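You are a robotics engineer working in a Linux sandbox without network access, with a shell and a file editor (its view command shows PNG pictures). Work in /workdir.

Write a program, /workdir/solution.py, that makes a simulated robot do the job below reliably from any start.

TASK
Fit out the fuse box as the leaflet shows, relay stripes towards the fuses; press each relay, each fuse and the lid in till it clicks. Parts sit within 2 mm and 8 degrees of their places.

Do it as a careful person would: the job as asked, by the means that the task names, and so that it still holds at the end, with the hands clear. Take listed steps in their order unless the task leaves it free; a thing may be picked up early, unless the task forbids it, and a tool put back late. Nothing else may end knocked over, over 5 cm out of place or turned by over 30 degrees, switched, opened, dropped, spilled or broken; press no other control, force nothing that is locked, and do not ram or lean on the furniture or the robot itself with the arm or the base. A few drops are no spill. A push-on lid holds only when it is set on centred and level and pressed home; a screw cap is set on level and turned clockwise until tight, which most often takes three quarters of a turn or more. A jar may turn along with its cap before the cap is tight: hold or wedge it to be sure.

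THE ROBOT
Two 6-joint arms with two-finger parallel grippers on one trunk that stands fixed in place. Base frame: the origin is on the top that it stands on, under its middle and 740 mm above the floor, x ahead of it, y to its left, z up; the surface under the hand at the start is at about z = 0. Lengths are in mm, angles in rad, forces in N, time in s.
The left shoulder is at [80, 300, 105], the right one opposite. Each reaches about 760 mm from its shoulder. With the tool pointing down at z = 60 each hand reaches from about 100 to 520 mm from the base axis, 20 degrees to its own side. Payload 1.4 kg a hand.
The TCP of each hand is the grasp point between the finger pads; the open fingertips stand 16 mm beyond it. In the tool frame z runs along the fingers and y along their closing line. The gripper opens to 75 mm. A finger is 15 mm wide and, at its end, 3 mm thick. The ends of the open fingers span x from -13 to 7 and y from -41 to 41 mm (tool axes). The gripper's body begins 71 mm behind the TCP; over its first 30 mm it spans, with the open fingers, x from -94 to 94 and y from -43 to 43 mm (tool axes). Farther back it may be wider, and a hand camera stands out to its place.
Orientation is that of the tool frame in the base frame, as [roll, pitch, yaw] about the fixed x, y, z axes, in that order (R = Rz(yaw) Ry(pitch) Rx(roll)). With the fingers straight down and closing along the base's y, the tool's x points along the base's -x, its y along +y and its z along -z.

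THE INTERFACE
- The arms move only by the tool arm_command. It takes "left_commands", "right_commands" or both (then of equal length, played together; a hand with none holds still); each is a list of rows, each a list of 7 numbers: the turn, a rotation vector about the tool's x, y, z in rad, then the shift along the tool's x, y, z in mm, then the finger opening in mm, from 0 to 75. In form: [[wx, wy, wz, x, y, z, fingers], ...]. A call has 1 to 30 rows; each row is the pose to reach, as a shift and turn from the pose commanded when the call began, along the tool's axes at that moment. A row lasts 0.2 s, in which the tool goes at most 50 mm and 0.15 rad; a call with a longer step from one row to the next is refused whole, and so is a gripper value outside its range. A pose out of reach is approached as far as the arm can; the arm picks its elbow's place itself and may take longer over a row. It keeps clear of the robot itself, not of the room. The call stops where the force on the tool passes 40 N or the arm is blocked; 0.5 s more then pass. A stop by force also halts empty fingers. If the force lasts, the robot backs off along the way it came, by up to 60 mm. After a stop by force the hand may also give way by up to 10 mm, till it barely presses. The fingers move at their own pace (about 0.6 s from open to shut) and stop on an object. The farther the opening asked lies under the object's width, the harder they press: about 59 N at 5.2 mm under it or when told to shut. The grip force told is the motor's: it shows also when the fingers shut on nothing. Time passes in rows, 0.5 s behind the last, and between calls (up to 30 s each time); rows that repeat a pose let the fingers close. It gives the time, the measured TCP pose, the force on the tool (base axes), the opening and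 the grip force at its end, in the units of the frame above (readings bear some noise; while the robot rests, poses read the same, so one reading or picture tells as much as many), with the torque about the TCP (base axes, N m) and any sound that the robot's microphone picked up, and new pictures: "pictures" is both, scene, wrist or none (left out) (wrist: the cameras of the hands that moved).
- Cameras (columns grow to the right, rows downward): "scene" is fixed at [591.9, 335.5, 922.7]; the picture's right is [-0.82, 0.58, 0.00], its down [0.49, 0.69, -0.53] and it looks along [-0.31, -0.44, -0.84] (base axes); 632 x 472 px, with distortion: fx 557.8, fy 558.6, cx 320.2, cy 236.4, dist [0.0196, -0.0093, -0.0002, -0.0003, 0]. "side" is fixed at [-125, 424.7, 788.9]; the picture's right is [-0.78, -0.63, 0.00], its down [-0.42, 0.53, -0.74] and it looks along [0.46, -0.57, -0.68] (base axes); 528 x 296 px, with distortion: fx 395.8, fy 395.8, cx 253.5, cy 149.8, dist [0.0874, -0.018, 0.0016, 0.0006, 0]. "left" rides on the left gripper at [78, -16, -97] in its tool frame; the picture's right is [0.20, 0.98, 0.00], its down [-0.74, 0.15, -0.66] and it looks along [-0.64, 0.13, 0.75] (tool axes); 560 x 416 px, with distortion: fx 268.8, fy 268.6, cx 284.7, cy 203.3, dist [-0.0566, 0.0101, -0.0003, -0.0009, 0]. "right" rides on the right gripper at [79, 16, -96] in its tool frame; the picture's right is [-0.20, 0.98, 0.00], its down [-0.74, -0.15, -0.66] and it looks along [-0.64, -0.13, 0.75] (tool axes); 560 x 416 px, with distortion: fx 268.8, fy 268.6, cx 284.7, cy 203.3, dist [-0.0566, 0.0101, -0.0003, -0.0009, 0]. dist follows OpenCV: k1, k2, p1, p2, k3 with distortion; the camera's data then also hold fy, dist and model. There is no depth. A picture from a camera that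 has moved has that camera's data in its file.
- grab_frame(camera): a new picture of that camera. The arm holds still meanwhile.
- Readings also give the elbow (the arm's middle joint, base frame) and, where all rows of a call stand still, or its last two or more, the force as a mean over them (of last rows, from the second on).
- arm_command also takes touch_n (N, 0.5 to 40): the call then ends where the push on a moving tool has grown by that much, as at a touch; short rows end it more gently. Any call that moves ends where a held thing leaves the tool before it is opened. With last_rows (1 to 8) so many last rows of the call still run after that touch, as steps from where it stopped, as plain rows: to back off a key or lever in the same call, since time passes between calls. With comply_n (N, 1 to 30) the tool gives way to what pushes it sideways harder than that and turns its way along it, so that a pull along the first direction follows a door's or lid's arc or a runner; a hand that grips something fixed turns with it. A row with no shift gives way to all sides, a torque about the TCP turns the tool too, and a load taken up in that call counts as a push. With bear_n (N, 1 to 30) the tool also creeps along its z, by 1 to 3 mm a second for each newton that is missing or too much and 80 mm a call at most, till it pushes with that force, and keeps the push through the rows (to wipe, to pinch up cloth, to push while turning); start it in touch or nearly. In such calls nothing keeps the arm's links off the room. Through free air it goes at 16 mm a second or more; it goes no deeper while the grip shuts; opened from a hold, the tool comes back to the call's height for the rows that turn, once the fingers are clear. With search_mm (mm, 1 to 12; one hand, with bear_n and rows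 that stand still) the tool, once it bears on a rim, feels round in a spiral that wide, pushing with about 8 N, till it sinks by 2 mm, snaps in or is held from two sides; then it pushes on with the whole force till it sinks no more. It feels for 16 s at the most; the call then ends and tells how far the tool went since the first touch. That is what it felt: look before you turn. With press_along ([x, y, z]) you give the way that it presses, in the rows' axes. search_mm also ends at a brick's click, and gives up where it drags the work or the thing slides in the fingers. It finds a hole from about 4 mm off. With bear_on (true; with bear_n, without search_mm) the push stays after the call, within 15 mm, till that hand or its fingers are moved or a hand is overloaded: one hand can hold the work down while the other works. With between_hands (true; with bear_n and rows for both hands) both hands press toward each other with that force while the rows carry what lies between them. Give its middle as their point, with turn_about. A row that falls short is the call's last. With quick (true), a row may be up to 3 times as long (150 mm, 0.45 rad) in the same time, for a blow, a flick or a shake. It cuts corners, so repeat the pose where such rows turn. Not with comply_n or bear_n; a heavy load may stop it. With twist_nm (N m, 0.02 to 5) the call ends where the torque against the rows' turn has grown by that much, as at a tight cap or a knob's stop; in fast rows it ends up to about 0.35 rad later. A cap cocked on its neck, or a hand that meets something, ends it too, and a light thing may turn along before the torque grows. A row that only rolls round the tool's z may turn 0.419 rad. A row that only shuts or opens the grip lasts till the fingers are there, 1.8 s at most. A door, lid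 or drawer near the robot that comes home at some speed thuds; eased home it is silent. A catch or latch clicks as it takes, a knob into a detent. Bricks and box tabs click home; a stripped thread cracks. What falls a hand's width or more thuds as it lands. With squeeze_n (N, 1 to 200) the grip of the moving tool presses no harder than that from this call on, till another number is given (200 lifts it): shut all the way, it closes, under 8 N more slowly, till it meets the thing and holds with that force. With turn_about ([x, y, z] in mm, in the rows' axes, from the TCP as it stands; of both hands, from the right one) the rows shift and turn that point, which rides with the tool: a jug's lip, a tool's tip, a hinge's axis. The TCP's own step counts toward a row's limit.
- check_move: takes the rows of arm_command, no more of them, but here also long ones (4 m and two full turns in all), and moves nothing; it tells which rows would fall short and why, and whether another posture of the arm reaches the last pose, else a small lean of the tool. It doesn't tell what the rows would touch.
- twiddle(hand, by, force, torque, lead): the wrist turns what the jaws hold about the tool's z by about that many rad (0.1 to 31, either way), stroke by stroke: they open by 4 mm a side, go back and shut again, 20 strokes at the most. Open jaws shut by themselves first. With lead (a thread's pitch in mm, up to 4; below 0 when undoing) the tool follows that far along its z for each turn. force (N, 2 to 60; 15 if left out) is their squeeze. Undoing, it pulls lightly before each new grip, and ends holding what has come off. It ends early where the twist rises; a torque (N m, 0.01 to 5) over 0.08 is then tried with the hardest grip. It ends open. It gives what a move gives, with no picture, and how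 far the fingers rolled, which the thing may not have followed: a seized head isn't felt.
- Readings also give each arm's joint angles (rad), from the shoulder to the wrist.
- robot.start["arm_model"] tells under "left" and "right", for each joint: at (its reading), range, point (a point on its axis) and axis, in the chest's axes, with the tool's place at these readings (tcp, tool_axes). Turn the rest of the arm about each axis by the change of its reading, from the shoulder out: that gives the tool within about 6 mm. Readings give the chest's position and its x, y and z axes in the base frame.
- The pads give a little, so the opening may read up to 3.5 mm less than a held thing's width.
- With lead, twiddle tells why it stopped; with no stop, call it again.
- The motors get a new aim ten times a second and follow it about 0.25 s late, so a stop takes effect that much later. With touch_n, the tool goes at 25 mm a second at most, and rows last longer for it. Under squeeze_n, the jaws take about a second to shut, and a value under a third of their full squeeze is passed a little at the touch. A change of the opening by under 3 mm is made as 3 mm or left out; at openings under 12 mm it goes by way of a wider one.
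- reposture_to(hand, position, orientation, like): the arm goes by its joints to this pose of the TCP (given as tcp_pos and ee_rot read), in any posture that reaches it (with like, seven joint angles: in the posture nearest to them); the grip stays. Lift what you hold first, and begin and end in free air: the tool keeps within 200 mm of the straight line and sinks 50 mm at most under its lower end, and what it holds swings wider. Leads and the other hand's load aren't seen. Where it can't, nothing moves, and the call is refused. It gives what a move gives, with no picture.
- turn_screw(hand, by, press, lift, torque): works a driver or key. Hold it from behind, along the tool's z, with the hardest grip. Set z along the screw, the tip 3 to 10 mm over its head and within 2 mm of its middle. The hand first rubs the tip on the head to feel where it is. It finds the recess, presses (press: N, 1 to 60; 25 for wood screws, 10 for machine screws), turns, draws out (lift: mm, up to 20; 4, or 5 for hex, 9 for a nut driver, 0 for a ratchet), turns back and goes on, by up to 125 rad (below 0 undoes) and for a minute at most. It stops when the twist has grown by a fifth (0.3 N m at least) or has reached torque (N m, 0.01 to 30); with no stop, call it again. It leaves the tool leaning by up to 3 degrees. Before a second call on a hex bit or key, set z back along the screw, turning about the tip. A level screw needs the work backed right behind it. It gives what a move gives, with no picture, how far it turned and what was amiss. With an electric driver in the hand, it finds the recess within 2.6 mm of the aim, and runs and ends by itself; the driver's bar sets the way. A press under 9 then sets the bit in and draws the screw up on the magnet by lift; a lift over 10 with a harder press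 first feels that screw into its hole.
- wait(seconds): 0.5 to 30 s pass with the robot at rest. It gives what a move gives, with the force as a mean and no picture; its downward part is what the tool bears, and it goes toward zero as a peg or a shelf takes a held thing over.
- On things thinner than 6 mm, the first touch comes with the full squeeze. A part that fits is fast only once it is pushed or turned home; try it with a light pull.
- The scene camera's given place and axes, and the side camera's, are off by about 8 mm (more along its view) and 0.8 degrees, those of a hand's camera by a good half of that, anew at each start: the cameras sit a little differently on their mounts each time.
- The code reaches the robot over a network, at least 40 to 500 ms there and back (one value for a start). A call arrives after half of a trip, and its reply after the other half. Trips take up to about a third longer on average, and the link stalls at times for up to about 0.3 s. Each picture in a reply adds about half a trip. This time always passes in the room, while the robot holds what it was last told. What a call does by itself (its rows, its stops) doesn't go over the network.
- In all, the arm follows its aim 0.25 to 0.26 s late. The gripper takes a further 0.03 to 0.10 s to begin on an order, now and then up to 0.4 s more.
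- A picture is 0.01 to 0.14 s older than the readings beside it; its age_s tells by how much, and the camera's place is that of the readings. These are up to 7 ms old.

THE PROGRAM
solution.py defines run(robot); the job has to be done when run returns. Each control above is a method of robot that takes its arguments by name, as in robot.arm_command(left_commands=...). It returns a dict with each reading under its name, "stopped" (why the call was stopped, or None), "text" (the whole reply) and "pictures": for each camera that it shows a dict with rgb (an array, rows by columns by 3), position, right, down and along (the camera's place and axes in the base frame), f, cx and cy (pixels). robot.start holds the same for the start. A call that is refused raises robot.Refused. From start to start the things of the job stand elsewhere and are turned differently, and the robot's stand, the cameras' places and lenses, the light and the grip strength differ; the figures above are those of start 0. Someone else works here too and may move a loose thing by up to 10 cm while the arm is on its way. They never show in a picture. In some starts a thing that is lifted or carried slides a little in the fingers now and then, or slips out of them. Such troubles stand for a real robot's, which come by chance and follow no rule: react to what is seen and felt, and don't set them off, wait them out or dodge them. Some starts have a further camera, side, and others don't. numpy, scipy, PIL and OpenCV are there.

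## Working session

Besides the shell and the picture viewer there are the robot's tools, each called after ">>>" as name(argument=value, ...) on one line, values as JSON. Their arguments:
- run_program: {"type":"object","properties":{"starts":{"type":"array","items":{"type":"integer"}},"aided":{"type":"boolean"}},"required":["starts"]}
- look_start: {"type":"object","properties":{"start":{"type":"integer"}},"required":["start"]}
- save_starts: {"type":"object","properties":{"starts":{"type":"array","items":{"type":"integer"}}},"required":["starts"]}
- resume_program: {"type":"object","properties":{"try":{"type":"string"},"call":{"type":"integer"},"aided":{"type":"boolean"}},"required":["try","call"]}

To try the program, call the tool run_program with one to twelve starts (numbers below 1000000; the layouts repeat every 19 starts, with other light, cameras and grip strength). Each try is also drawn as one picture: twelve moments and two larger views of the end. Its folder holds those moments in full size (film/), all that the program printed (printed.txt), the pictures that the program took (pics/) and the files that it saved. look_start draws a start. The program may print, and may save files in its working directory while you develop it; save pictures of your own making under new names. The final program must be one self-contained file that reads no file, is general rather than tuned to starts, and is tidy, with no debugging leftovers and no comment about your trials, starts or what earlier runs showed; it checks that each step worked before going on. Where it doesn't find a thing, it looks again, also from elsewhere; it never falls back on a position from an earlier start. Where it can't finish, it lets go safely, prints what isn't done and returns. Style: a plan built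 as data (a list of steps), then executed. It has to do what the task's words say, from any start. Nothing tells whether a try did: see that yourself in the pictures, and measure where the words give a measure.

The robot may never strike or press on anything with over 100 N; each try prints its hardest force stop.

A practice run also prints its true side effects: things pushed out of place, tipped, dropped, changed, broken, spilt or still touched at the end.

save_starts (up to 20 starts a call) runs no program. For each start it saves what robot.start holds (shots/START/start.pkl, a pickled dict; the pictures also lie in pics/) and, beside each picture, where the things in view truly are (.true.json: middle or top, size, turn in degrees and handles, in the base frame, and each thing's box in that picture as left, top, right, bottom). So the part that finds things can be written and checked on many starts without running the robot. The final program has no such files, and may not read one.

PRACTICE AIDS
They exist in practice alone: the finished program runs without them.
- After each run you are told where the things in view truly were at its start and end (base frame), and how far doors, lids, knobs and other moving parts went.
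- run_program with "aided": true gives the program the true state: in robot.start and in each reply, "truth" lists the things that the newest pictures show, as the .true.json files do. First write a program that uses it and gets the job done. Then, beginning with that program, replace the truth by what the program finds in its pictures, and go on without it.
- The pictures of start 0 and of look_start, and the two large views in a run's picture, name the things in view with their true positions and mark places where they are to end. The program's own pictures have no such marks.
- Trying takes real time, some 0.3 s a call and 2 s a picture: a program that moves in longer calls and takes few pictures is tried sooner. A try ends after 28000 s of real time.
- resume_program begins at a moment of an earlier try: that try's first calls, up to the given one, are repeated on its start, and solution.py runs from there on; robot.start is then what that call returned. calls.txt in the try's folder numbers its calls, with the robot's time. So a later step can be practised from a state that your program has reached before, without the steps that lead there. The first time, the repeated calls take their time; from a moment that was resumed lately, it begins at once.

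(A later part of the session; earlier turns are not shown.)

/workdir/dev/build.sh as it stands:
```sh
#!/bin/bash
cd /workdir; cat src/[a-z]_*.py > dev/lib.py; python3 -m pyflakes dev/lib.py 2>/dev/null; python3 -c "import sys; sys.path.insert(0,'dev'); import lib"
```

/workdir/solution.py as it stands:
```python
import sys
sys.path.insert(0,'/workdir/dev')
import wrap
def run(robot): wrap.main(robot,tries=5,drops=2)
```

```bash
cd /workdir; cat src/i_bench.py; cat src/g_scene.py
```

```text
# ------------------------------------------------------- knowing the table

PARK = np.array([-0.5, -0.25, 1.25, 1.35, 1.57, 0])
LOOKS = {"right": [(310, -110), (330, -430), (490, -150), (120, -90)],
         "left": [(330, 110), (120, 110), (280, 350), (510, 300), (510, 90)]}
BLIND_SPOT = block(ROOM, [-200, 410, 0], [110, 900, 200])  # beside the left arm
UNSEEN = [block(ROOM, [170, -800, 0], [800, 800, 72]), block(ROOM, [0, -200, 0], [800, 200, 52])]


def within(T, x, y, low, high):
    """Which places lie in a rectangle that is given in the frame T."""
    local = place(inv(T), np.stack([x, y, 0 * x], -1))[..., :2]
    return ((local > low) & (local < high)).all(-1)


class Bench(Rig):
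    """The robot and what it knows of the things on its table."""

    def __init__(self, robot):
        super().__init__(robot)
        self.boxes, self.views = [], []  # the places that the box has had, and all views of its print
        self.holder = self.leaflet = self.lid = None
        self.parts = []  # the loose ones
        self.lost = []  # those that weren't seen again, and may yet be there
        self.seated = []  # with their frames on the box
        self.surveyed = False
        self.upset = False  # whether there has been trouble in this step, so that a part may have fallen

    @property
    def box(self):
        return self.boxes[-1]

    def blocks(self, without=()):
        edge = 520 if self.holder is None else max(self.holder[1, 3] + 340, 450)
        blocks = [ROBOT[0], BLIND_SPOT, block(ROOM, [-200, edge, 0], [900, 1200, 160]), block(ROOM, [300, edge + 80, 0], [900, 1200, 300])]
        if not self.surveyed and "unknown" not in without:
            blocks += UNSEEN
        if self.leaflet is not None:
            blocks.append(block(self.leaflet @ turn(1, rad(20)), [-3, -216, -70], [200, 216, 286]))
        elif "unknown" not in without:
            blocks.append(block(shift(465) @ turn(1, rad(20)), [0, -900, -50], [300, 900, 900]))
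        return blocks + self.stands() + self.loose(without)

    def stands(self):
        """The blocks of the holder, and of the box with what is in it."""
        blocks = [] if self.holder is None else [block(self.holder, [-HOLDER[0], -HOLDER[1], 0], HOLDER)]
        if self.boxes:
            blocks += [block(self.box, [-x, -y, -BOX_HEIGHT], [x, y, z]) for x, y, z in ((135, 60, 0), (150, 68, -43))]
            blocks += [block(self.box, [-150, -15, -BOX_HEIGHT], [0, 15, -8])]
            blocks += [(self.box @ T, half) for part in self.seated for T, half in part.blocks()[:1 + (part.kind == "lid")]]
        return blocks

    def loose(self, without):
        return [b for thing in self.parts + [self.lid] if thing is not None and thing not in without for b in thing.blocks()]

    def floor(self, x, y, lid=False):
        """The height at which a loose part, or the lid, would rest; NaN where none is to be looked for."""
        heights = np.zeros_like(x)
        if self.holder is not None:
            heights[within(self.holder, x, y, -np.array(HOLDER[:2]), HOLDER[:2])] = HOLDER[2]
        heights[within(self.box, x, y, [-158, -68], [150, 68])] = np.nan
        heights[within(self.box, x, y, [-130, -55], [130, 55])] = BOX_HEIGHT if self.upset else np.nan
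        for part in self.seated:
            half = SHAPES[part.kind].half[:2] + 7
            heights[within(self.box @ part.T, x, y, -half, half)] = np.nan
        if self.leaflet is not None:
            heights[within(self.leaflet, x, y, [-8, -218], [400, 218])] = np.nan
        if self.lid is not None and not lid:
            heights[within(self.lid.T, x, y, [-66, -141], [66, 141])] = np.nan
        heights[(x < 104) & (abs(y) > 192) | (np.hypot(x, y) < 66)] = np.nan
        heights[(np.hypot(x - 60, abs(y) - 300) > 660) | (y < -570) & (not lid)] = np.nan
        return heights

    def park(self, arm):
        if abs(arm.q - PARK).max() > 0.08:
            self.travel(arm, arm.links(PARK)[-1], 25)

    def usable(self, picture, box):
        """Which points of the print neither the robot nor a part hides."""
        bodies = [(box @ T, half) for part in self.seated for T, half in part.blocks()[:1]]
        bodies += [(arm.tool @ T, half) for arm in self.arms if arm.load is not None
                   for T, half in arm.load.blocks()[:1 + (arm.load.kind != "lid")]]
        return copy.copy(picture).screen(bodies, 0.6).sees(PRINT_POINTS, box)

    def view_box(self, arm, picture, play):
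        """Learns from a picture where the box is and how the arm errs; tells whether it showed the print."""
        count = 0
        if self.boxes:
            box, count, sharpness = seek_print(picture, self.box, self.usable(picture, self.box), play)
        if not count or count < max(0.6 * self.usable(picture, box).sum(), 60):
            box, count, sharpness = find_box(picture, functools.partial(self.usable, picture))
        if not count:
            return False
        if not self.boxes or np.linalg.norm(place(box, PRINT_POINTS) - place(self.box, PRINT_POINTS), axis=1).max() > play:
            self.boxes.append(planar(*box[:2, 3], yaw_of(box), BOX_HEIGHT))
        self.views.append(dict(arm=arm.name, q=arm.q, lag=arm.lag, seen=inv(picture.pose) @ box,
                               place=len(self.boxes) - 1, weight=view_weight(arm.tool, box, sharpness)))
        self.boxes = calibrate(self.arms, self.boxes, self.views)
        return True

    def find_box(self, arm):
        """Looks for the box where it was, then all over the table."""
        places = [self.box[:2, 3]] * 2 if self.boxes else []
        postures = []
        for x, y in places + LOOKS["right"] + LOOKS["left"][:2] + [(230, -230), (400, -20)]:
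            try:
                self.face(arm, (x, y, 30), (260, 300), 35, postures[:1] if len(places) and len(postures) == 1 else ())
            except Trouble:
                continue
            postures.append(arm.q)
            if self.view_box(arm, self.picture(arm), 8 if self.surveyed else 64):
                return
        raise Trouble("the box is not to be seen")

    def calibrate(self, arm):
        """Views the print of the box from postures that differ as much as they can; gives the pictures."""
        if not self.boxes:
            self.find_box(arm)
        pictures, good = [], 0
        while good < 7:
            if len(pictures) == 12:
                raise Trouble("too few views of the box")
            self.face(arm, self.box[:3, 3], (200, 260), 45 if good < 2 else 35, [picture.q for picture in pictures])
            pictures.append(self.picture(arm))
            good += self.view_box(arm, pictures[-1], 64 if good < 3 else 24)
        return pictures

    def look_around(self, arm, pictures):
        """Adds to the pictures what the arm can see of the table; the left one keeps to its side."""
        chart, fresh = Chart(*TABLE, 10), pictures
        x, y = chart.x, chart.y
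        reach = (np.hypot(x - 80, y - 200) < 550) & (y < 440) | (np.hypot(x - 220, y + 290) < 250)
        bare = (x > 25) & (np.hypot(x, y) > 75) & ((x > 115) | (abs(y) < 190))
        blind = np.float32(reach & bare & ((y > 0) | (arm is self.right)))
        blind *= np.random.default_rng(self.routes).uniform(0.7, 1, x.shape)
        self.park(self.other(arm))
        for _ in range(14):
            for _, _, worth in chart.views(fresh, 10):
                blind *= ramp(cv2.erode(worth, np.ones((3, 3))), 0.25, 0.06)
            wants, fresh = blur(blind, 4) * (blind > 0.3), []
            if wants.max() < 0.03:
                break
            target = np.array([x.flat[wants.argmax()], y.flat[wants.argmax()], 0])
            try:
                self.face(arm, target, (250, 300, 350), 25)
                fresh.append(self.picture(arm))
            except Trouble:
                blind[np.hypot(x - target[0], y - target[1]) < 45] = 0
            blind[np.hypot(x - target[0], y - target[1]) < 25] = 0
            pictures += fresh

    def survey(self):
        """Calibrates both arms on the box and finds all things."""
        self.boxes, self.views, pictures = [], [], []
        for arm in self.arms:
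            self.fit_camera(arm)
        for arm in (self.right, self.left):
            self.park(self.other(arm))
            pictures += self.calibrate(arm)
        for arm in self.arms:
            self.look_around(arm, pictures)
        for picture in pictures:
            picture.pose = picture.arm.links(picture.q)[-1] @ picture.arm.mount
        arms = {arm.name: arm for arm in self.arms}
        misses = [gap(arms[view["arm"]].links(view["q"])[-1] @ arms[view["arm"]].mount @ view["seen"], self.boxes[view["place"]])[0]
                  for view in self.views]
        if np.sort(misses)[-2] > 4:
            raise Trouble("the views of the box disagree")
        self.take_stock(pictures)

    def fit_camera(self, arm):
        """Finds how the camera sits on the hand."""
        self.grip(arm, OPEN)
        fits = [fit_mount([self.picture(arm)], MOUNTS[arm.name], OPEN)]
        for x, y in LOOKS[arm.name]:
            if fits[-1][1] > 0.55:
                break
            self.park(self.other(arm))
            self.face(arm, (x, y, 0), (300, 340), 35)
            fits.append(fit_mount([self.picture(arm)], MOUNTS[arm.name], OPEN))
        arm.mount = max(fits, key=lambda fit: fit[1])[0]

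    def look_again(self):
        """Finds all things anew, from other places than before."""
        self.surveyed, pictures = False, []
        for arm in self.arms:
            self.look_around(arm, pictures)
        self.surveyed = True
        self.find_box(self.right)
        self.take_stock(pictures)

    def take_stock(self, pictures):
        """Finds the things in pictures of the whole table."""
        self.leaflet, self.holder, self.lid, self.parts = find_leaflet(pictures), find_holder(pictures), None, []
        if not any(part.kind == "lid" for part in self.seated):
            self.lid = find_lid(pictures, self.floor)
        wanted = self.wanted()
        for part in self.loose_parts(pictures, Chart(*TABLE, 2)):
            if wanted[part.colour] > 0 or part.fit > 0.55:
                wanted[part.colour] -= 1
                self.parts.append(part)
        self.surveyed = True

    def wanted(self):
        """How many parts of each colour aren't in the box yet."""
        return collections.Counter(FUSES + RELAYS) - collections.Counter(part.colour for part in self.seated)

    def loose_parts(self, pictures, chart):
        """The parts that the pictures show on a chart, the surest first."""
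        kept = []
        for part in sorted(find_parts(pictures, chart, self.floor, list(self.wanted()), self.upset), key=lambda each: -each.fit):
            if part.T[2, 2] > 0.7 and abs(part.T[2, 3] - HOLDER[2]) < 5:
                slots = place(self.holder, [(x, y, HOLDER[2]) for x, y, _, _ in SLOTS[part.kind]])
                if np.linalg.norm(slots - part.T[:3, 3], axis=1).min() > 8:
                    continue
            if part.fit > 0.3 and all(np.linalg.norm(part.middle - other.middle) > 20 for other in kept):
                kept.append(part)
        return kept

    def inspect(self, part):
        """Looks closely at a part and its neighbours; gives the part as it is found, or None."""
        postures = []
        for arm in (self.left, self.left, self.right):
            try:
                self.park(self.other(arm))
                self.face(arm, part.middle, (170, 200, 240), 20, postures if arm is self.left else ())
            except Trouble:
                continue
            postures.append(arm.q)
            found = self.loose_parts([self.picture(arm).screen(self.stands(), -1.5)], Chart(part.middle, 140, 2))
            found = [new for new in found if new.fit > 0.45 or len(postures) > 1 and new.agrees(part)]
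            self.parts = found + [old for old in self.parts if all(np.linalg.norm(new.middle - old.middle) > 20 for new in found)]
            alike = [new for new in found if new.colour == part.colour]
            same = [new for new in alike if np.linalg.norm(new.middle - part.middle) < 20]
            if same:
                return same[0]
            if alike and len(postures) > 1:
                break
        self.parts = [old for old in self.parts if old is not part]
        self.lost.append(part)
        return None

    def inspect_lid(self):
        """Looks closely at the lid where it was; failing that, all over the table."""
        arm, postures = self.right, []
        for look in range(4):
            if self.lid is None or look == 2:
                self.look_again()
            if self.lid is None:
                break
            try:
                self.face(arm, self.lid.middle, (200, 240), 20, postures[-1:])
            except Trouble:
                continue
            postures.append(arm.q)
            picture = self.picture(arm)
            guesses = [lid.T[:3, 3] for lid in (self.lid, find_lid([picture], self.floor)) if lid is not None]
            T, share = max((locate(picture, "lid", "black", near, ["sunk"]) for near in guesses), key=lambda fit: fit[1])
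            if share > 0.45:
                self.lid = Thing("black", T)
                return
        raise Trouble("the lid is not to be seen")

    def pick_out(self, colour):
        """A loose part of this colour that has just been seen from close by."""
        def ease(part):
            return max([grip.score + 3 * grip.ready for grip in choose_grips(self, part, self.arms)], default=-9) + 10 * min(part.fit, 0.6)

        for search in range(3):
            for _ in range(4):
                own = [part for part in self.parts if part.colour == colour]
                part = self.inspect(max(own, key=ease)) if own else None
                if part is not None:
                    return part
            if search < 2:
                self.upset = self.upset or search > 0
                self.look_again()
        raise Trouble(f"no {colour} {KINDS[colour]} is to be seen")


# ------------------------------------------------------------ finding things

class Thing:
    """A part or the lid. Its frame is in the room while it rests, on the tool while it is held."""

    def __init__(self, colour, T, fit=1.0):
        self.colour, self.kind, self.T, self.fit = colour, KINDS[colour], T, fit
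        self.striped = self.kind != "relay"  # whether it is known which way round it is

    def read_stripe(self, picture, T):
        """Turns a relay's frame to its stripe, if the picture shows that at T."""
        scores = stripe_scores(picture, T)
        if scores.max() > 0.15:
            self.T, self.striped = self.T @ turn(2, scores.argmax() * math.pi / 2), True

    @property
    def middle(self):
        return spot(self.T, SHAPES[self.kind].middle)

    def agrees(self, other):
        """Whether another look has found the same thing at the same place, its head the same way."""
        near = np.linalg.norm(self.middle - other.middle) < 10
        return self.colour == other.colour and near and self.T[:3, 2] @ other.T[:3, 2] > 0.95

    def blocks(self):
        thick, wide, tall = BODY[self.kind]
        x, y = {"fuse": (1, 12.5), "relay": (10, 10), "lid": (60, 135)}[self.kind]
        return [block(self.T, [-thick / 2, -wide / 2, 0], [thick / 2, wide / 2, tall]),
                block(self.T, [-x, -y, -PINS[self.kind]], [x, y, 0])]

    def balls(self):
        return block_balls(self.blocks(), 12 if self.kind == "lid" else 5)


class Chart:
    """A square of the table seen from above: rows along y, columns along x."""

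    def __init__(self, middle, half, step):
        self.corner, self.step = np.array(middle[:2], float) - half + step / 2, step
        self.x, self.y = np.meshgrid(*(c + np.arange(0, 2 * h, step) for c, h in zip(self.corner, np.broadcast_to(half, 2))))

    def views(self, pictures, heights):
        """For each picture: where the cells at these heights are in it, and how good its view of them is."""
        points = np.stack(np.broadcast_arrays(self.x, self.y, heights), -1).reshape(-1, 3)
        for picture in pictures:
            local = place(inv(picture.pose), points)
            lengths = np.linalg.norm(local, axis=1)
            steep = (picture.pose[2, 3] - points[:, 2]) / lengths
            at = picture.project(local).reshape(*self.x.shape, 2).astype(np.float32)
            worth = (steep * 300 / lengths) ** 4 * (steep > 0.55) * (local[:, 2] > 0.55 * lengths) * (lengths < 560)
            if worth.any():
                yield picture, at, (worth.reshape(self.x.shape) * sample(picture.free, at)).astype(np.float32)

    def merge(self, pictures, heights, measure):
        """The mean over all views of a measure that is taken of each picture's tones on the chart."""
        total, weight = 0 * np.atleast_3d(measure(np.zeros(self.x.shape + (3,), np.float32))), np.full(self.x.shape + (1,), 1e-3, np.float32)
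        for picture, at, worth in self.views(pictures, heights):
            total = total + np.atleast_3d(measure(sample(picture.tones, at))) * worth[..., None]
            weight += worth[..., None]
        return total / weight

    def match(self, image, shapes, yaws):
        """For each yaw, the best place for a pattern of rectangles as a score and a frame, the best first."""
        reach = max(math.hypot(abs(x) + a, abs(y) + b) for x, y, a, b, _ in shapes)
        size = 2 * math.ceil(reach / self.step) + 1
        pattern = drawing([size * self.step / 2] * 2, self.step, shapes)
        pattern /= pattern[pattern > 0].sum()
        found = []
        for yaw in yaws:
            turned = cv2.warpAffine(pattern, cv2.getRotationMatrix2D((size // 2, size // 2), -math.degrees(yaw), 1), (size, size))
            _, score, _, cell = cv2.minMaxLoc(cv2.filter2D(image, -1, turned, borderType=cv2.BORDER_CONSTANT))
            found.append((score, planar(*self.corner + np.array(cell) * self.step, yaw)))
        return sorted(found, key=lambda each: -each[0])


TABLE = (340, -70), np.array([370, 590])  # the middle and half size of what the arms can reach
ALL_ROUND = rad(np.arange(0, 360, 4))


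def find_box(picture, usable):
    """Seeks the box all over a picture whose own place may be known only roughly; gives what track_print does."""
    chart = Chart(picture.at_height([picture.centre - [0, 60]], BOX_HEIGHT)[0], 330, 2.5)

    def lines(tones):
        light, plain = tones[..., 2], blur(likeness(tones, "metal"), 2)
        return np.clip(blur(light, 0.8) - blur(light, 2), -0.05, 0.1) * plain * ramp(blur(light, 5), 0.3, -0.2)

    image = chart.merge([picture], BOX_HEIGHT, lines)[..., 0]
    shapes = [(x, y, a + (value > 0), b + (value > 0), value) for x, y, a, b, value in print_shapes()]
    for _, ground in chart.match(image, shapes, ALL_ROUND)[:4]:
        guess = shift(z=BOX_HEIGHT) @ ground
        box, count, weight = seek_print(picture, guess, np.ones(len(PRINT_POINTS), bool), 48)
        if box[2, 2] > 0.97 and count > max(0.6 * usable(box).sum(), 60):
            slipped = max(track_print(picture, box @ shift(x), usable(box @ shift(x)))[1] for x in (-62, 62))
            if count > 1.08 * slipped:
                return box, count, weight
    return None, 0, None


def find_holder(pictures):
    """The frame under the middle of the board that holds parts, or None."""
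    def holes(tones):
        dark = cv2.morphologyEx(tones[..., 2], cv2.MORPH_BLACKHAT, np.ones((27, 27)))
        return ramp(dark, 0.1, 0.6) * ramp(blur(tones[..., 1], 12), 0.1, 0.25)

    slots = SLOTS["fuse"] + SLOTS["relay"]
    shapes = [(0, 0, 110, 85, -0.05)] + [(x, y, a + 4, b + 4, -0.3) for x, y, a, b in slots] + [(*slot, 1) for slot in slots]
    chart = Chart(*TABLE, 2)
    _, T = chart.match(chart.merge(pictures, HOLDER[2], holes)[..., 0], shapes, ALL_ROUND)[0]
    chart = Chart(T[:2, 3], 165, 1)
    score, T = chart.match(chart.merge(pictures, HOLDER[2], holes)[..., 0], shapes, yaw_of(T) + rad(np.arange(-3, 3.1, 0.5)))[0]
    return T if score > 0.25 else None


def find_leaflet(pictures):
    """The frame in the middle of the leaflet's foot, x pointing behind it, or None."""
    chart = Chart(*TABLE, 3)
    image = chart.merge(pictures, 0, lambda tones: likeness(tones, "metal") * ramp(tones[..., 2], -0.6, -0.1))[..., 0]
    score, T = chart.match(image, [(6, 0, 24, 240, -1), (15, 0, 15, 210, 1)], rad(np.arange(-30, 31, 1.5)))[0]
    return T if score > 0.55 else None


def find_lid(pictures, floor):
    """The lid, where it waits on the table, or None."""
    def bar(tones):
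        dark = cv2.morphologyEx(tones[..., 2], cv2.MORPH_BLACKHAT, np.ones((13, 13)))
        return ramp(dark, 0.1, 0.5) * blur(likeness(tones, "metal"), 10)

    chart = Chart(*TABLE, 2.5)
    room = (floor(chart.x, chart.y, True) == 0) & (chart.x > 100) & (np.hypot(chart.x - 60, chart.y + 300) < 600)
    image = chart.merge(pictures, LID_TOP + 10, bar)[..., 0] * cv2.erode(np.float32(room), np.ones((25, 25)))
    score, T = chart.match(image, [(0, 0, 22, 50, -0.35), (0, 0, 7, 35, 1)], ALL_ROUND[:45])[0]
    return Thing("black", shift(z=LID_TOP) @ T) if score > 0.2 else None


def find_parts(pictures, chart, floor, colours, tumbled):
    """What may be parts of these colours; floor(x, y) is the height that they rest at, NaN where none can."""
    heights = floor(chart.x, chart.y)
    radii = np.hypot(*np.meshgrid(*[np.arange(-16, 17) * chart.step] * 2))
    disc, ring = (radii < 10).astype(np.float32), ((radii > 25) & (radii < 32)).astype(np.float32)
    plain = {"grey", "white"} <= set(colours)  # these two are sought as one
    for kind in ("fuse", "relay"):
        own = [colour for colour in colours if KINDS[colour] == kind and not (plain and colour == "white")]
        if not own:
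            continue
        tops = top_height(kind, np.nan_to_num(heights))
        images = chart.merge(pictures, tops, lambda tones: np.dstack([likeness(tones, colour) for colour in own]))
        for colour, image in zip(own, np.moveaxis(images, -1, 0)):
            blobs = cv2.filter2D(image, -1, disc / disc.sum() - 1.6 * ring / ring.sum()) * np.isfinite(heights)
            for _ in range(10 if colour in SHADES else 5):
                cell = np.unravel_index(blobs.argmax(), blobs.shape)
                if blobs[cell] < 0.15:
                    break
                point = np.array([chart.x[cell], chart.y[cell], tops[cell]])
                around = np.hypot(chart.x - point[0], chart.y - point[1]) < 20
                blobs[around] = 0
                views, levels = best_views(pictures, point)[:2], np.unique(heights[around & np.isfinite(heights)])
                fits = [examine(picture, colour, point, levels, floor, tumbled) for picture in views]
                if fits:
                    T = max(fits, key=lambda each: each[1])[0]
                    name = grey_or_white(views, T) if plain and colour == "grey" else colour
                    yield Thing(name, T, np.mean([share for _, share in fits]))


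def top_height(kind, level):
    """How high a part that rests at a level shows most of itself."""
    return level + (23 if kind == "relay" else np.where(level == HOLDER[2], 18, 7))


def examine(picture, colour, point, levels, floor, tumbled):
    """The frame of a part that shows at a point and rests at one of the levels, and how well it fits.

    Only where one may have `tumbled` is it taken to stand on its head or its pins.
    """
    kind, fits = KINDS[colour], []
    for level in levels:
        near = np.r_[picture.at_height(picture.pixels([point]), top_height(kind, level))[0, :2], level]
        T, share = locate(picture, kind, colour, near, ("flat", "sunk")[:1 + (level == HOLDER[2])])
        if tumbled and share < 0.25:
            T, share = locate(picture, kind, colour, near, ("inverted", "upright"))
            share -= 0.2
        floats = abs(floor(*spot(T, SHAPES[kind].middle)[:2, None])[0] - level) > 1
        fits.append((T, share * (not floats)))
    return max(fits, key=lambda each: each[1])


def best_views(pictures, point):
    """The pictures that show a point and its surroundings, the nearest and steepest first."""
    around = point + np.array([[0, 0, 0], [16, 0, 0], [-16, 0, 0], [0, 16, 0], [0, -16, 0]])
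    ways = [(picture.pose[:3, 3] - point, picture) for picture in pictures if picture.sees(around).all()]
    return [picture for way, picture in sorted(ways, key=lambda each: -each[0][2] ** 2 / np.linalg.norm(each[0]) ** 3)]
```

```bash
cd /workdir; cat src/h_plan.py src/b_facts.py; cat dev/wrap.py
```

```text
# ------------------------------------------------------------ choosing grips

# The tool's frame on a thing. A `ready` grip allows a handover; one with a `way` is for pushing that way.
Grip = collections.namedtuple("Grip", "arm frame width opening ready score way", defaults=[None])
HANDY = np.array([260, 80, 0])  # where the left hand takes things best
NUDGE, STANDOFF = 35.0, 8.0  # how far a part is pushed, and from how far behind it


def pinch(point, yaw, tilt, roll=0.0):
    """Tool frames with the pads at a point. A negative tilt lowers the camera."""
    return shift(*point) @ turn(2, yaw) @ turn(0, roll) @ DOWN @ turn(1, tilt) @ shift(*-PAD)


def lowest(frames, balls):
    return (place(frames, balls[:, :3])[..., 2] - balls[:, 3]).min(-1)


def table_grips(part):
    """Ways to take a resting part: tool frames, the width between the pads, and which allow a handover."""
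    T, (thick, wide, tall), pins = part.T, BODY[part.kind], PINS[part.kind]
    if abs(T[2, 2]) > 0.7:
        tilts = [-50, -45, -40, 25, 30, 35]
        holds = [(1, [0, 0, tall / 2], wide)] + [(0, [0, 0, tall / 2], thick)] * (part.kind == "relay")
    else:
        tilts = [-45, -35, -25, -12, 0, 12, 22, 32]
        holds = [(1, [0, 0, 6], wide)] + [(2, [0, y, (tall - pins) / 2], tall + pins) for y in ((-8, 8) if part.kind == "fuse" else (0,))]
    for axis, point, width in holds:
        yaw, tilt, roll = grid(math.atan2(-T[0, axis], T[1, axis]) + np.array([0, math.pi]), rad(tilts), rad([-5, 0, 5]))
        frames = pinch(spot(T, point), yaw, tilt, roll)
        if abs(T[2, 2]) > 0.7:
            yield frames, width, np.zeros(len(frames), bool), abs(roll)
            continue
        headward = frames[:, :3, 0] @ T[:3, 2] > 0
        ready = (axis == 1) & np.where(headward, tilt > rad(-15), tilt < rad(-20))
        for height in ([0.5] if part.kind == "fuse" else [6, 12]):
            drop = lowest(frames, finger_pair(width)) - (T[2, 3] - thick / 2 + height)
            yield shift(z=-drop) @ frames, width, ready, abs(roll) + 0.15 * abs(tilt) + 0.1 * (axis == 2) + 0.005 * height


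def obstacles(rig, part):
    """The blocks that the fingers must keep clear of at a part: not the one that it lies on."""
    level = part.middle[2] - BODY[part.kind][0] / 2 if abs(part.T[2, 2]) < 0.7 else 0
    return [(T, half) for T, half in rig.blocks((part,)) + ROBOT if T[2, 3] + abs(T[2, :3]) @ half > level + 1]


def choose_grips(rig, part, arms):
    """The grips on a resting part that are in reach and clear of other things, the surest first."""
    blocks, found = obstacles(rig, part), []
    for frames, width, ready, awkward in table_grips(part):
        for arm in arms:
            reach = np.minimum(arm.slack(frames), arm.slack(shift(z=50) @ frames))
            own = np.flatnonzero(reach > 0.04)
            if not len(own):
                continue
            q = arm.joints(frames[own])
            room = rig.room_at(arm, (part,), alone=True, fingers=False, shy=0)(q)
            ease = 8 * np.minimum(reach[own] - 0.3, 0) + 0.1 * np.minimum(body_room(*arm_balls(arm, q, False)) - 35, 0)
            for play in (7, 4.5, 2.5):
                fingers = finger_pair(width + 2 * play)
                clear = np.minimum(distance(place(frames[own], fingers[:, :3]), fingers[:, 3], blocks), room / 2)
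                scores = np.minimum(clear, play) + ease - 10 * awkward[own]
                found += [Grip(arm, inv(part.T) @ frames[k], width, width + 2 * play, ready[k] and arm is rig.left, score)
                          for k, score, free in zip(own, scores, clear) if free > 1.2]
    return sorted(found, key=lambda grip: -grip.score)


def grip_ease(rig, part, T):
    """How well a part could be taken if it lay at the frame T."""
    T, part.T = part.T, T
    scores = [grip.score for grip in choose_grips(rig, part, rig.arms)]
    away = np.linalg.norm(part.middle - HANDY)
    part.T = T
    return max(scores, default=-4) - 0.02 * away


def choose_nudges(rig, part):
    """Places from which shut fingers can push a lying part to where it is easier to take, the best first."""
    if abs(part.T[2, 2]) > 0.7:
        return []
    blocks, fingers, found = obstacles(rig, part), finger_pair(0), []
    points, radii, ease = part.balls()[:, :3], part.balls()[:, 3], grip_ease(rig, part, part.T)
    yaw, tilt, roll = grid(rad(np.arange(0, 360, 20)), rad(np.arange(-45, 36, 10)), rad(np.arange(-40, 41, 20)))
    tools = pinch(part.middle, yaw, tilt, roll)
    tools = shift(z=part.middle[2] - BODY[part.kind][0] / 2 + 1.5 - lowest(tools, fingers)) @ tools
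    for angle in rad(np.arange(0, 360, 15)):
        way = np.array([math.cos(angle), math.sin(angle), 0])
        free = distance(points + np.linspace(0, NUDGE, 5)[:, None, None] * way, radii, blocks)
        if free.min() < min(free[0], 2) - 2 or not rig.floor(*(part.middle + NUDGE * way)[:2, None])[0] < part.middle[2]:
            continue
        gain = grip_ease(rig, part, shift(*NUDGE * way) @ part.T) - ease
        starts = shift(*-way * (((part.middle - points) @ way + radii).max() + STANDOFF)) @ tools
        ends = shift(*way * (NUDGE + STANDOFF)) @ starts
        for arm in rig.arms:
            own = np.flatnonzero(np.min([arm.slack(T) for T in (starts, ends, shift(z=50) @ starts)], 0) > 0.1)
            if gain < 0.3 or not len(own):
                continue
            room = rig.room_at(arm, alone=True, fingers=False, shy=10)(arm.joints(np.array([starts[own], ends[own]]))).min(0)
            clear = np.min([distance(place(T[own], fingers[:, :3]), fingers[:, 3], near)
                            for T, near in ((starts, blocks + part.blocks()), (ends, blocks))] + [room / 2], 0)
            scores = np.minimum(clear, 6) + 0.7 * gain - np.hypot(tilt, roll)[own]
            found += [(scores[k], Grip(arm, inv(part.T) @ starts[own[k]], 0, 0, False, clear[k], way))
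                      for k in np.argsort(-scores)[:3] if clear[k] > 2]
    return [grip for _, grip in sorted(found, key=lambda each: -each[0])]


def beds(rig, arm):
    """Tool frames at which an arm can let go of its part, and the ground under the part, the handiest first."""
    part, blocks = arm.load, rig.blocks() + [lost.blocks()[0] for lost in rig.lost]
    x, y = grid(np.arange(110, 480, 22.0), np.arange(-260, 300, 22.0))
    points = np.c_[x, y, 0 * x + 4][:, None]
    free = np.minimum(np.minimum(distance(points, 0, blocks), distance(points, 55, ROBOT)), 75)
    handy = free - 0.06 * np.hypot(x - HANDY[0], y - HANDY[1]) - 0.03 * np.hypot(x - arm.tool[0, 3], y - arm.tool[1, 3])
    index, yaw, raised, rolled = grid(np.argsort(-handy)[:40], rad(np.arange(0, 360, 30)), rad([-60, -30, -20, -10, 0, 10, 20, 30, 45, 60]),
                                      rad([0, 180] if part.kind == "fuse" else [0, 90, 180, 270]))
    grounds = planar(x[index], y[index], yaw)
    frames = grounds @ turn(1, raised) @ rests(part.kind)["flat"] @ turn(2, rolled) @ inv(part.T)
    good = (frames[:, 2, 2] < -0.6) & ((abs(frames[:, 2, 1]) < 0.3) | (part.kind == "fuse"))
    frames, grounds, scores = frames[good], grounds[good], (handy[index] / 15 - 5 * abs(raised) - (raised < 0))[good]
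    balls = np.vstack([finger_pair(arm.opening + 16), part.balls()])
    frames = shift(z=1 - lowest(frames, balls)) @ frames
    reach = np.minimum(arm.slack(frames), arm.slack(shift(z=50) @ frames))
    again = [rig.left.slack(grounds @ pinch([5, 0, 5], turned, rad(tilt))) for turned, tilt in ((0, 0), (math.pi, -25))]
    scores += 8 * np.minimum(reach, 0.3) + 8 * np.minimum(np.max(again, 0), 0.4)
    scores += 3 * np.minimum(lowest(frames, HAND_BALLS) / 20, 1)
    scores += np.random.default_rng(rig.routes).normal(0, 0.1, len(scores))
    order = [k for k in np.argsort(-scores) if reach[k] > 0.08][:600]
    frames, grounds, scores = frames[order], grounds[order], scores[order]
    room = rig.room_at(arm, alone=True, fingers=False)(arm.joints(frames))
    clear = np.minimum(room, distance(place(frames, balls[:, :3]), balls[:, 3], blocks))
    order = [k for k in np.argsort(-scores - np.minimum(clear, 25) / 5) if clear[k] > 6]
    return frames[order], grounds[order]


def choose_bed(rig, arm):
    """The first of the beds from which the left hand could take the part to pass it on, else the very first."""
    frames, grounds = beds(rig, arm)
    if not len(frames):
        raise Trouble("no free place to lay a part on")
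    for k in np.sort(np.unique(grounds, axis=0, return_index=True)[1])[:60]:
        grips = choose_grips(rig, Thing(arm.load.colour, grounds[k] @ rests(arm.load.kind)["flat"]), [rig.left])
        if sum(grip.ready and grip.score > 4.5 for grip in grips) > 5:
            return frames[k]
    return frames[0]


def pressing_reach(arm, T, grips):
    """How far the joints stay from their limits while a thing is brought to the frame T and pressed home, with each grip."""
    pressed = np.array([arm.pressing(T @ grip, spot(inv(grip), [0, 0, -5]), 25) for grip in grips])
    return np.min([slack(pressed) + 0.05] + [arm.slack(shift(z=z) @ T @ grips) for z in (-8, 35)], 0)


def head_grip(arm, kind, socket, closing):
    """The tool's frame on a part, closing along the part's x (0) or y (1), that best reaches its socket."""
    yaw, tilt = grid(rad(np.array([90, 270]) - 90 * closing), rad(np.arange(-30, 21, 5)))
    grips = pinch([0, 0, BODY[kind][2] - 9], yaw, tilt)
    room = body_room(*arm_balls(arm, arm.joints(socket @ grips), False))
    ease = np.fmin(pressing_reach(arm, socket, grips), (room + 30) / 150)
    return grips[np.argmax(np.where(ease > 0.03, np.minimum(ease, 0.3) - 0.5 * abs(tilt + rad(14)), ease - 1))]


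def choose_meeting(rig, grips):
    """Where a part is best held for passing it on, with these tool frames on it: low, over bare table."""
    random = np.random.default_rng(rig.routes)
    frames = shift(*random.uniform([120, -150, 90], [420, 250, 260], (20000, 3)).T)
    frames[:, :3, :3] = Rotation.from_quat(random.normal(size=(len(frames), 4))).as_matrix()
    rooms, blocks = [rig.room_at(arm, alone=True) for arm in rig.arms], rig.blocks()
    for _ in range(5):
        tools = [(arm, room, frames @ grip @ shift(z=-back)) for arm, room, grip in zip(rig.arms, rooms, grips) for back in (0, 55)]
        scores = np.min([arm.slack(T) for arm, _, T in tools], 0)
        keep = np.argsort(-(np.minimum(scores, 0.35) - frames[:, 2, 3] / 2500))[:120]
        frames, scores = frames[keep], scores[keep]
        for arm, room, T in tools:
            scores = np.minimum(scores, np.nan_to_num(room(arm.joints(T[keep])) / 100, nan=-9))
        bare = distance(frames[:, None, :3, 3] * [1, 1, 0], 0, blocks)
        stretch = np.maximum(np.hypot(frames[:, 0, 3] - 60, abs(frames[:, 1, 3]) + 300) - 480, 0)
        order = np.argsort(-(np.minimum(scores, 0.35) - (frames[:, 2, 3] + stretch) / 1500 + np.minimum(bare, 50) / 800))[:15]
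        best, score = frames[order[0]], scores[order[0]]
        nudges = shift(*random.normal(0, 15, (3, 15 * 40)))
        nudges[:, :3, :3] = Rotation.from_rotvec(random.normal(0, 0.1, (len(nudges), 3))).as_matrix()
        frames = np.vstack([best[None], np.repeat(frames[order], 40, 0) @ nudges])
    return best, score


def lid_grip(rig, lid):
    """The right hand's grip on the lid's handle, and the seat, of two, that it reaches best with it."""
    arm = rig.right
    yaw, tilt = grid(rad([90, 270]), rad(np.arange(-30, 31, 5)))
    grips = pinch([0, 0, 0], yaw, tilt)
    grips = shift(z=1.5 - lowest(grips, finger_pair(0))) @ grips
    seats = SOCKETS["lid"][0] @ turn(2, [0, math.pi])
    taking = np.minimum(arm.slack(lid.T @ grips), arm.slack(shift(z=35) @ lid.T @ grips))
    reach = np.array([np.minimum(taking, pressing_reach(arm, rig.box @ seat, grips)) for seat in seats])
    way, best = np.unravel_index(np.argmax(np.minimum(reach, 0.3) - 0.3 * abs(tilt + rad(10))), reach.shape)
    return Grip(arm, grips[best], BODY["lid"][0], 36, True, 9), seats[way]


# ------------------------------------------------------ the job and its things

FUSES = ("red", "yellow", "green", "blue", "yellow", "orange", "green", "red")  # from the red tab
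RELAYS = ("grey", "white", "grey", "teal")
KINDS = {**dict.fromkeys(FUSES, "fuse"), **dict.fromkeys(RELAYS, "relay"), "black": "lid"}  # by colour

# The box's frame lies in the middle of its top, x away from the red tab, y towards the relays.
BOX_HEIGHT = 50.0
SOCKETS = {"fuse": [shift((i - 3.5) * 31, -27) for i in range(8)],
           "relay": [shift((i - 1.5) * 62, 30) for i in range(4)],
           "lid": [planar(0, 0, math.pi / 2, 38)]}
OUTLINE = {"fuse": (5.95, 16.25), "relay": (15.7, 15.8)}  # half sizes of the printed frames

# A thing's frame lies under its body, z towards its head, a relay's stripe at -y; when it is
# seated, that is its socket's frame. The lid's body is its handle, which is black.
BODY = {"fuse": (8.6, 29.0, 22.0), "relay": (28.0, 28.0, 26.0), "lid": (14.0, 70.0, 14.0)}
PINS = {"fuse": 12.0, "relay": 11.0, "lid": 48.0}  # how far the thing reaches below its body
STROKE = {"fuse": 12.0, "relay": 11.0, "lid": 10.0}  # from the first touch to the seat
PLAYS = {"fuse": (0.5, 0.8), "relay": (0.55, 0.55), "lid": (2.0, 2.0)}  # how far off it still goes in
DROOP = {"fuse": 0.0, "relay": 0.0, "lid": 5.0}  # of an arm that carries it
LID_TOP = 57.0  # while it waits on its board

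HOLDER = (122.5, 95.0, 20.0)  # half sizes and height of the board that holds parts
SLOTS = {"fuse": [(x, y, 13, 1.8) for x in (-92, -29.3) for y in (-67.5, -22.5, 22.5, 67.5)],
         "relay": [(x, y, 11, 10.3) for x in (32, 92) for y in (-31.7, 31.7)]}


class Trouble(Exception):
    """A step did not go as it should."""
"""Runs the built program with logging, overlays and resumable states (dev only)."""
import os, sys, time, pickle, traceback, functools, json, re
import numpy as np, cv2
import lib
from lib import *
np.set_printoptions(precision=1, suppress=True, linewidth=200)
class Tape:
    def __init__(s,robot,n=0,keep=True):
        s.robot=robot; s.start=robot.start; s.Refused=robot.Refused; s.n=n; s.f=open('tape.pkl','wb'); s.truth=robot.start.get('truth'); s.t=robot.start['time']; s.last=robot.start; s.keep=keep
    def __getattr__(s,name):
        def call(**kw):
            s.n+=1
            r=getattr(s.robot,name)(**kw); s.last=r; s.t=r.get('time',s.t)
            pickle.dump((s.n,name,kw,{k:v for k,v in r.items() if k!='pictures'}),s.f); s.f.flush()
            if r.get('truth'): s.truth=r['truth']
            if r.get('stopped') or r.get('heard'): log('   !!',name,'stopped:',r.get('stopped'),'heard:',r.get('heard'))
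            for k in r:
                if 'out of reach' in k: log('   !!',k,r[k])
            if name=='check_move' and 'short' in r['text']: log('   !! check',r['text'][-130:])
            return r
        return call
G=dict(drops={},step=0,stack=[],depth=0,tape=None,f=None,job=None)
def log(*a):
    t=G['tape']; print('%4d %6.1f %s'%(t.n,t.t,'  '*G['depth']),*a,file=G['f'],flush=True)
lib.log=log
def d6(T):
    x=six(T); return np.r_[np.degrees(x[:3]),x[3:]]
def show(v):
    if isinstance(v,Arm): return v.name
    if isinstance(v,Thing): return '<%s %s z%s fit%.2f>'%(v.colour,v.middle,np.round(v.T[:3,2],1),v.fit)
    if isinstance(v,Grip): return '<grip %s w%.0f o%.0f ready%d s%.1f>'%(v.arm.name,v.width,v.opening,v.ready,v.score)+('' if v.way is None else str(v.way))
    if isinstance(v,Picture): return 'pic'
    if isinstance(v,np.ndarray): return str(d6(v)) if v.shape==(4,4) else str(v) if v.size<10 else 'arr'
    if isinstance(v,(list,tuple)): return '('+' '.join(map(show,v))+')' if len(v)<7 else 'list%d'%len(v)
    if isinstance(v,float): return '%.2f'%v
    return str(v)[:60]
def traced(name,f):
    @functools.wraps(f)
    def g(s,*a,**k):
        log(name,*map(show,a)); G['depth']+=1; G['stack'].append(name); G['sends']=0
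        try:
            r=f(s,*a,**k)
            if r is not None: log('->',show(r))
            return r
        except Trouble as e:
            if not getattr(e,'told',0): log('TROUBLE',e); e.told=1
            raise
        finally: G['depth']-=1; G['stack'].pop()
    return g
def draw(p,kind,T,size=150,z=2,before=None):
    c=p.pixels([[0,0,8]],T)[0]; im=cv2.resize(cv2.getRectSubPix(p.rgb,(size,size),tuple(map(float,c))),None,fx=z,fy=z,interpolation=cv2.INTER_CUBIC)
    f=lambda u:tuple(((u-c+size/2)*z-.5).round().astype(int))
    for F,col in ((before,(0,255,255)),(T,(255,0,255))):
        if F is None: continue
        at,n,sh=SHAPES[kind].outline(p,F)
        for u in at[(sh>0)]: cv2.circle(im,f(u),1 if F is T else 0,col,-1)
    return im
def keep(tag,im,text=''):
    cv2.putText(im,'%d %s %s'%(G['tape'].n,tag,text),(2,12),0,.42,(255,255,0),1)
    cv2.imwrite('o/%04d_%s.jpg'%(G['tape'].n,tag),im[...,::-1],[1,92])
def true_near(colour,point):
    T=[t for t in (G['tape'].truth or []) if colour in t['name'] or (colour=='black' and 'lid' in t['name'])]
    if not T: return ''
    t=min(T,key=lambda t:np.linalg.norm(np.array(t['centre'])-point)); return 'true %s %s'%(t['name'],np.array(t['centre']))
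def patch():
    held,offered,picture,follow=lib.locate_held,lib.locate_offered,Rig.picture,Job.follow
    def locate_held(p,thing,tool,play=0):
        T,s=held(p,thing,tool); pads=shift(*PAD)
        log('held',thing.colour,'moved',d6(inv(pads)@T@inv(thing.T)@pads),'share %.2f'%s,'at',spot(tool@T,SHAPES[thing.kind].middle),true_near(thing.colour,tool[:3,3]))
        keep('held%d'%play,draw(p,thing.kind,tool@T,before=tool@thing.T),'%.2f'%s); dump('held',(p,thing.colour,thing.T,tool)); return T,s
    def locate_offered(p,thing,T0):
        T,s=offered(p,thing,T0); log('offered moved',d6(inv(T0)@T),'share %.2f'%s,(lambda F: 'NO STRIPE' if F is None else d6(inv(T)@F))(find_stripe(p,T)) if thing.kind=='relay' else '')
        keep('offer',draw(p,thing.kind,T,before=T0),'%.2f'%s); dump('offer',(p,thing.colour,T0)); return T,s
    def pic(s,arm):
        p=picture(s,arm); G['pic']=p; return p
    def fol(s,arm,thing):
        T0=thing.T
        try: follow(s,arm,thing)
        finally:
            log('follow moved',d6(inv(T0)@thing.T),show(thing),true_near(thing.colour,thing.middle)); keep('follow',draw(G['pic'],thing.kind,thing.T,before=T0)); dump('follow',(G['pic'],thing.colour,T0))
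    send,sight,insert=Rig.send,Job.sight,Job.insert
    def snd(s,arm,path,*aa,**k):
        want=G['drops'].get(G['step'])
        if want and arm.load is not None and arm.jaws==0 and len(path)>2 and G['stack'][-1:]==[want[0]]:
            G['sends']+=1
            if G['sends']==want[1]:
                del G['drops'][G['step']]; n=max(1,int(len(path)*want[2])); send(s,arm,path[:n])
                log('!! INJECTED DROP',want,arm.name,arm.load.colour,spot(arm.tool@arm.load.T,SHAPES[arm.load.kind].middle))
                arm.jaws=arm.opening+12; send(s,arm,path[n-1:n]); arm.jaws=0; send(s,arm,np.tile(path[n-1],(3,1))); arm.aim=None
                return 'the held thing left the tool'
        r=send(s,arm,path,*aa,**k)
        if G.get('seat') is not None and arm.load is not None:
            S=inv(G['seat']); a=d6(S@arm.tool@arm.load.T)
            log('at',a[3:],'deg',a[:3],'F',arm.force)
        return r
    def sgt(s,arm,socket):
        G['seat']=None; G['seat']=r=sight(s,arm,socket); dump('sight',(G['pic'],s.box,socket,arm.load.colour,arm.load.T,arm.tool)); return r
    feel=Job.feel
    def fl(s,arm,socket):
        old=G['seat']; G['seat']=r=feel(s,arm,socket); log('felt',(inv(r)@arm.tool@arm.load.T)[:3,3],'mouth moved',(inv(old)@r)[:3,3]); return r
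    Job.feel=fl
    lp=Job.loose_parts
    def loose(s,pictures,chart):
        r=lp(s,pictures,chart); dump('loose',(pictures,chart.corner,[(p.colour,p.T,p.fit) for p in r],s.holder,s.box,G['tape'].truth)); return r
    Job.loose_parts=loose
    def ins(s,arm,socket):
        try: return insert(s,arm,socket)
        finally: G['seat']=None
    Rig.send,Job.sight,Job.insert=snd,sgt,ins
    lib.locate_held,lib.locate_offered,Rig.picture,Job.follow=locate_held,locate_offered,pic,fol
    for name in TRACE:
        if hasattr(Job,name): setattr(Job,name,traced(name,getattr(Job,name)))
TRACE='face survey fit_camera calibrate view_box find_box look_around look_again take_stock inspect inspect_lid pick_out shut nudge pick lay_down fetch in_the_way offer hand_over hover insert peck let_go fit close withdraw recover park'.split()
def bare(p):
    q=copy.copy(p); q.__dict__={k:v for k,v in p.__dict__.items() if k not in('free','raw_tones','tones','wood','arm')}; q.hand=getattr(getattr(p,'arm',None),'name',None); return q
def dump(tag,data):
    pickle.dump(tuple(bare(x) if isinstance(x,Picture) else [bare(y) for y in x] if isinstance(x,list) and x and isinstance(x[0],Picture) else x for x in data),open('d/%04d_%s.pkl'%(G['tape'].n,tag),'wb'))
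lib.dump=dump
def key(r): return '/workdir/states/%.2f_%.1f_%.1f.pkl'%(r['time'],r['left_tcp_pos'][0],r['right_tcp_pos'][1])
def save(job,k):
    t=job.robot
    if 'time' not in t.last: job.note(t.wait(seconds=0.5))
    job.robot=None
    pickle.dump((k,t.n,job),open(key(t.last),'wb')); pickle.dump((k,t.n,job),open('d/%04d_state%d.pkl'%(t.n,k),'wb')); job.robot=t
def main(robot,until=99,tries=None,only=None,drops=0):
    rnd=np.random.default_rng(int(np.asarray(robot.start['pictures']['scene']['rgb']).sum())) if drops else None
    for k in (rnd.choice(np.arange(1,13),drops,replace=False) if drops else ()):
        G['drops'][int(k)]=[('pick',1,rnd.uniform(.5,1)),('offer',1,rnd.uniform(.2,1)),('hover',1,rnd.uniform(.1,1)),('hover',2,rnd.uniform(0,.3))][rnd.choice(4,p=[.25,.3,.3,.15])]
    os.makedirs('o',exist_ok=True); os.makedirs('d',exist_ok=True); G['f']=open('log.txt','w'); patch()
    if robot.start['time']>0:
        k0,n,job=pickle.load(open(key(robot.start),'rb')); G['tape']=job.robot=Tape(robot,n); job.note(robot.start)
        job.__dict__.setdefault('clicked',False); job.upset=False; job.__dict__.setdefault('lost',[])
        for p in job.parts+[job.lid]+job.seated:
            if p is not None: p.__dict__.setdefault('striped',p.kind!='relay')
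        for part in job.seated: part.T=min(SOCKETS[part.kind],key=lambda S:gap(S,part.T)[0]) if part.kind!='lid' else part.T
    else:
        k0=0; G['tape']=Tape(robot); job=Job(G['tape'])
    if tries: lib.TRIES=tries
    try:
        for k,(name,step,arguments) in list(enumerate(PLAN))[k0:until]:
            if only and k and k not in only: continue
            if k: save(job,k)
            log('=== STEP',k,name); G['step']=k
            if not attempt(job,name,getattr(Job,step.__name__),arguments): print('GAVE UP at',k,name,'call',G['tape'].n); attempt(job,'letting go',Job.withdraw,()); break
            if k==0:
                for p in job.parts+[job.lid]: log('part',show(p))
        else:
            k+=1; save(job,k); print('reached',k,'call',G['tape'].n,'t %.0f cpu %.0f'%(G['tape'].t,time.process_time()))
    except Exception:
        print(traceback.format_exc()[-1500:])
```

```bash
cd /workdir; dev/build.sh; cp solution.py dev/solution_dev.py; cp dev/lib.py solution.py; cp dev/lib.py dev/lib_fallback1.py; head -30 solution.py; grep -n "log(\|dump(" solution.py | head
```

```text
"""Fits out the fuse and relay box as its leaflet shows.

Both arms first calibrate themselves on the print of the box. Each part is then
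laid flat, taken from above by the left hand, passed to the right hand, which
holds it from its head, and pressed into its socket. The lid goes on last.
Lengths are in mm, angles in rad unless a name says otherwise.
"""
import collections
import copy
import functools
import itertools
import math
import re

import cv2
import numpy as np
from scipy.optimize import least_squares
from scipy.sparse.csgraph import dijkstra
from scipy.spatial import ConvexHull
from scipy.spatial.transform import Rotation

rad = np.radians


# ------------------------------------------------------------------ frames

def turn(axis, angle):
    """Rotation(s) about the x (0), y (1) or z (2) axis, as 4x4 frames."""
    angle = np.asarray(angle, float)
    T = np.tile(np.eye(4), angle.shape + (1, 1))
187:    return np.log(blur(rgb.astype(np.float32), 0.7) + 12) @ mix
327:        rho[:, :count] = np.log(grown), 1 / grown, -1 / grown ** 2
389:    light = np.log(picture.rgb.astype(np.float32).min(2) + 25)
```

>>> run_program(starts=[101,102])

```text
start 101: the program ran to its end; ended at 1630 s after 864 calls; force stops 0; side effects: none; picture: runs/036_start101/film.png
truly, at the start (base frame, mm): fuse box middle [225.0, -87.0, 25.0], turned 10.0 degrees; red fuse middle [458.0, 347.0, 4.0], turned -33.0 degrees; yellow fuse middle [275.0, 325.0, 4.0], turned -158.0 degrees; green fuse middle [422.0, -38.0, 4.0], turned -141.0 degrees; blue fuse middle [200.0, 31.0, 4.0], turned -83.0 degrees; yellow fuse middle [490.0, 231.0, 4.0], turned 124.0 degrees; orange fuse middle [274.0, 212.0, 24.0], turned 90.0 degrees; green fuse middle [274.0, 167.0, 24.0], turned 90.0 degrees; red fuse middle [34.0, 132.0, 4.0], turned -135.0 degrees; grey relay middle [337.0, 222.0, 28.0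], turned 90.0 degrees; white relay middle [337.0, 158.0, 28.0], turned 90.0 degrees; grey relay middle [190.0, 302.0, 14.0], turned 173.0 degrees; teal relay middle [312.0, 52.0, 14.0], turned 30.0 degrees; clear lid middle [291.0, -381.0, 40.0], turned -55.0 degrees; lid board middle [303.0, -327.0, 5.0], turned -68.0 degrees; fuse and relay board middle [304.0, 190.0, 10.0], turned -90.0 degrees
truly, at the end (base frame, mm): fuse box middle [225.0, -87.0, 25.0], turned 10.0 degrees; red fuse middle [123.0, -133.0, 55.0], turned 10.0 degrees; yellow fuse middle [245.0, -111.0, 55.0], turned -170.0 degrees; green fuse middle [184.0, -122.0, 55.0], turned 10.0 degrees; blue fuse middle [214.0, -117.0, 55.0], turned 10.0 degrees; yellow fuse middle [153.0, -127.0, 55.0], turned 10.0 degrees; orange fuse middle [276.0, -106.0, 55.0], turned -170.0 degrees; green fuse middle [306.0, -100.0, 55.0], turned -170.0 degrees; red fuse middle [337.0, -95.0, 55.0], turned 10.0 degrees; grey relay middle [128.0, -74.0, 58.0], turned -170.0 degrees; white relay middle [189.0, -63.0, 58.0], turned -170.0 degrees; grey relay middle [250.0, -52.0, 58.0], turned -170.0 degrees; teal relay middle [311.0, -41.0, 58.0], turned -170.0 degrees; clear lid middle [225.0, -87.0, 71.0], turned 10.0 degrees; lid board middle [303.0, -327.0, 5.0], turned -68.0 degrees; red plug middle [207.0, 522.0, 8.0], turned 0.0 degrees
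find the things: no free way
All relays, all fuses and the lid have clicked home.

start 102: the program ran to its end; ended at 1556 s after 814 calls; force stops 0; side effects: none; picture: runs/036_start102/film.png
truly, at the start (base frame, mm): fuse box middle [280.0, -140.0, 25.0], turned 18.0 degrees; red fuse middle [587.0, 130.0, 4.0], turned 70.0 degrees; yellow fuse middle [142.0, 216.0, 4.0], turned 1.0 degrees; green fuse middle [575.0, 213.0, 4.0], turned 82.0 degrees; blue fuse middle [471.0, -52.0, 4.0], turned -165.0 degrees; yellow fuse middle [423.0, 9.0, 4.0], turned 3.0 degrees; orange fuse middle [324.0, 162.0, 24.0], turned 90.0 degrees; green fuse middle [324.0, 117.0, 24.0], turned 90.0 degrees; red fuse middle [126.0, 47.0, 4.0], turned -104.0 degrees; grey relay middle [387.0, 172.0, 28.0], turned 90.0 degrees; white relay middle [387.0, 108.0, 28.0], turned 90.0 degrees; grey relay middle [515.0, 119.0, 14.0], turned -73.0 degrees; teal relay middle [447.0, 260.0, 14.0], turned 110.0 degrees; clear lid middle [328.0, -420.0, 40.0], turned -140.0 degrees; lid board middle [362.0, -375.0, 5.0], turned -91.0 degrees; fuse and relay board middle [354.0, 140.0, 10.0], turned -90.0 degrees
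truly, at the end (base frame, mm): fuse box middle [280.0, -140.0, 25.0], turned 18.0 degrees; red fuse middle [392.0, -132.0, 55.0], turned 18.0 degrees; yellow fuse middle [303.0, -161.0, 55.0], turned -162.0 degrees; green fuse middle [244.0, -180.0, 55.0], turned -162.0 degrees; blue fuse middle [274.0, -171.0, 55.0], turned 18.0 degrees; yellow fuse middle [215.0, -190.0, 55.0], turned 18.0 degrees; orange fuse middle [333.0, -152.0, 55.0], turned 18.0 degrees; green fuse middle [362.0, -142.0, 55.0], turned 18.0 degrees; red fuse middle [185.0, -199.0, 55.0], turned -162.0 degrees; grey relay middle [182.0, -140.0, 58.0], turned -162.0 degrees; white relay middle [241.0, -121.0, 58.0], turned -162.0 degrees; grey relay middle [300.0, -102.0, 58.0], turned -162.0 degrees; teal relay middle [359.0, -83.0, 58.0], turned -162.0 degrees; clear lid middle [280.0, -140.0, 71.0], turned -162.0 degrees; lid board middle [362.0, -375.0, 5.0], turned -91.0 degrees; red plug middle [257.0, 472.0, 8.0], turned 0.0 degrees
All relays, all fuses and the lid have clicked home.
```

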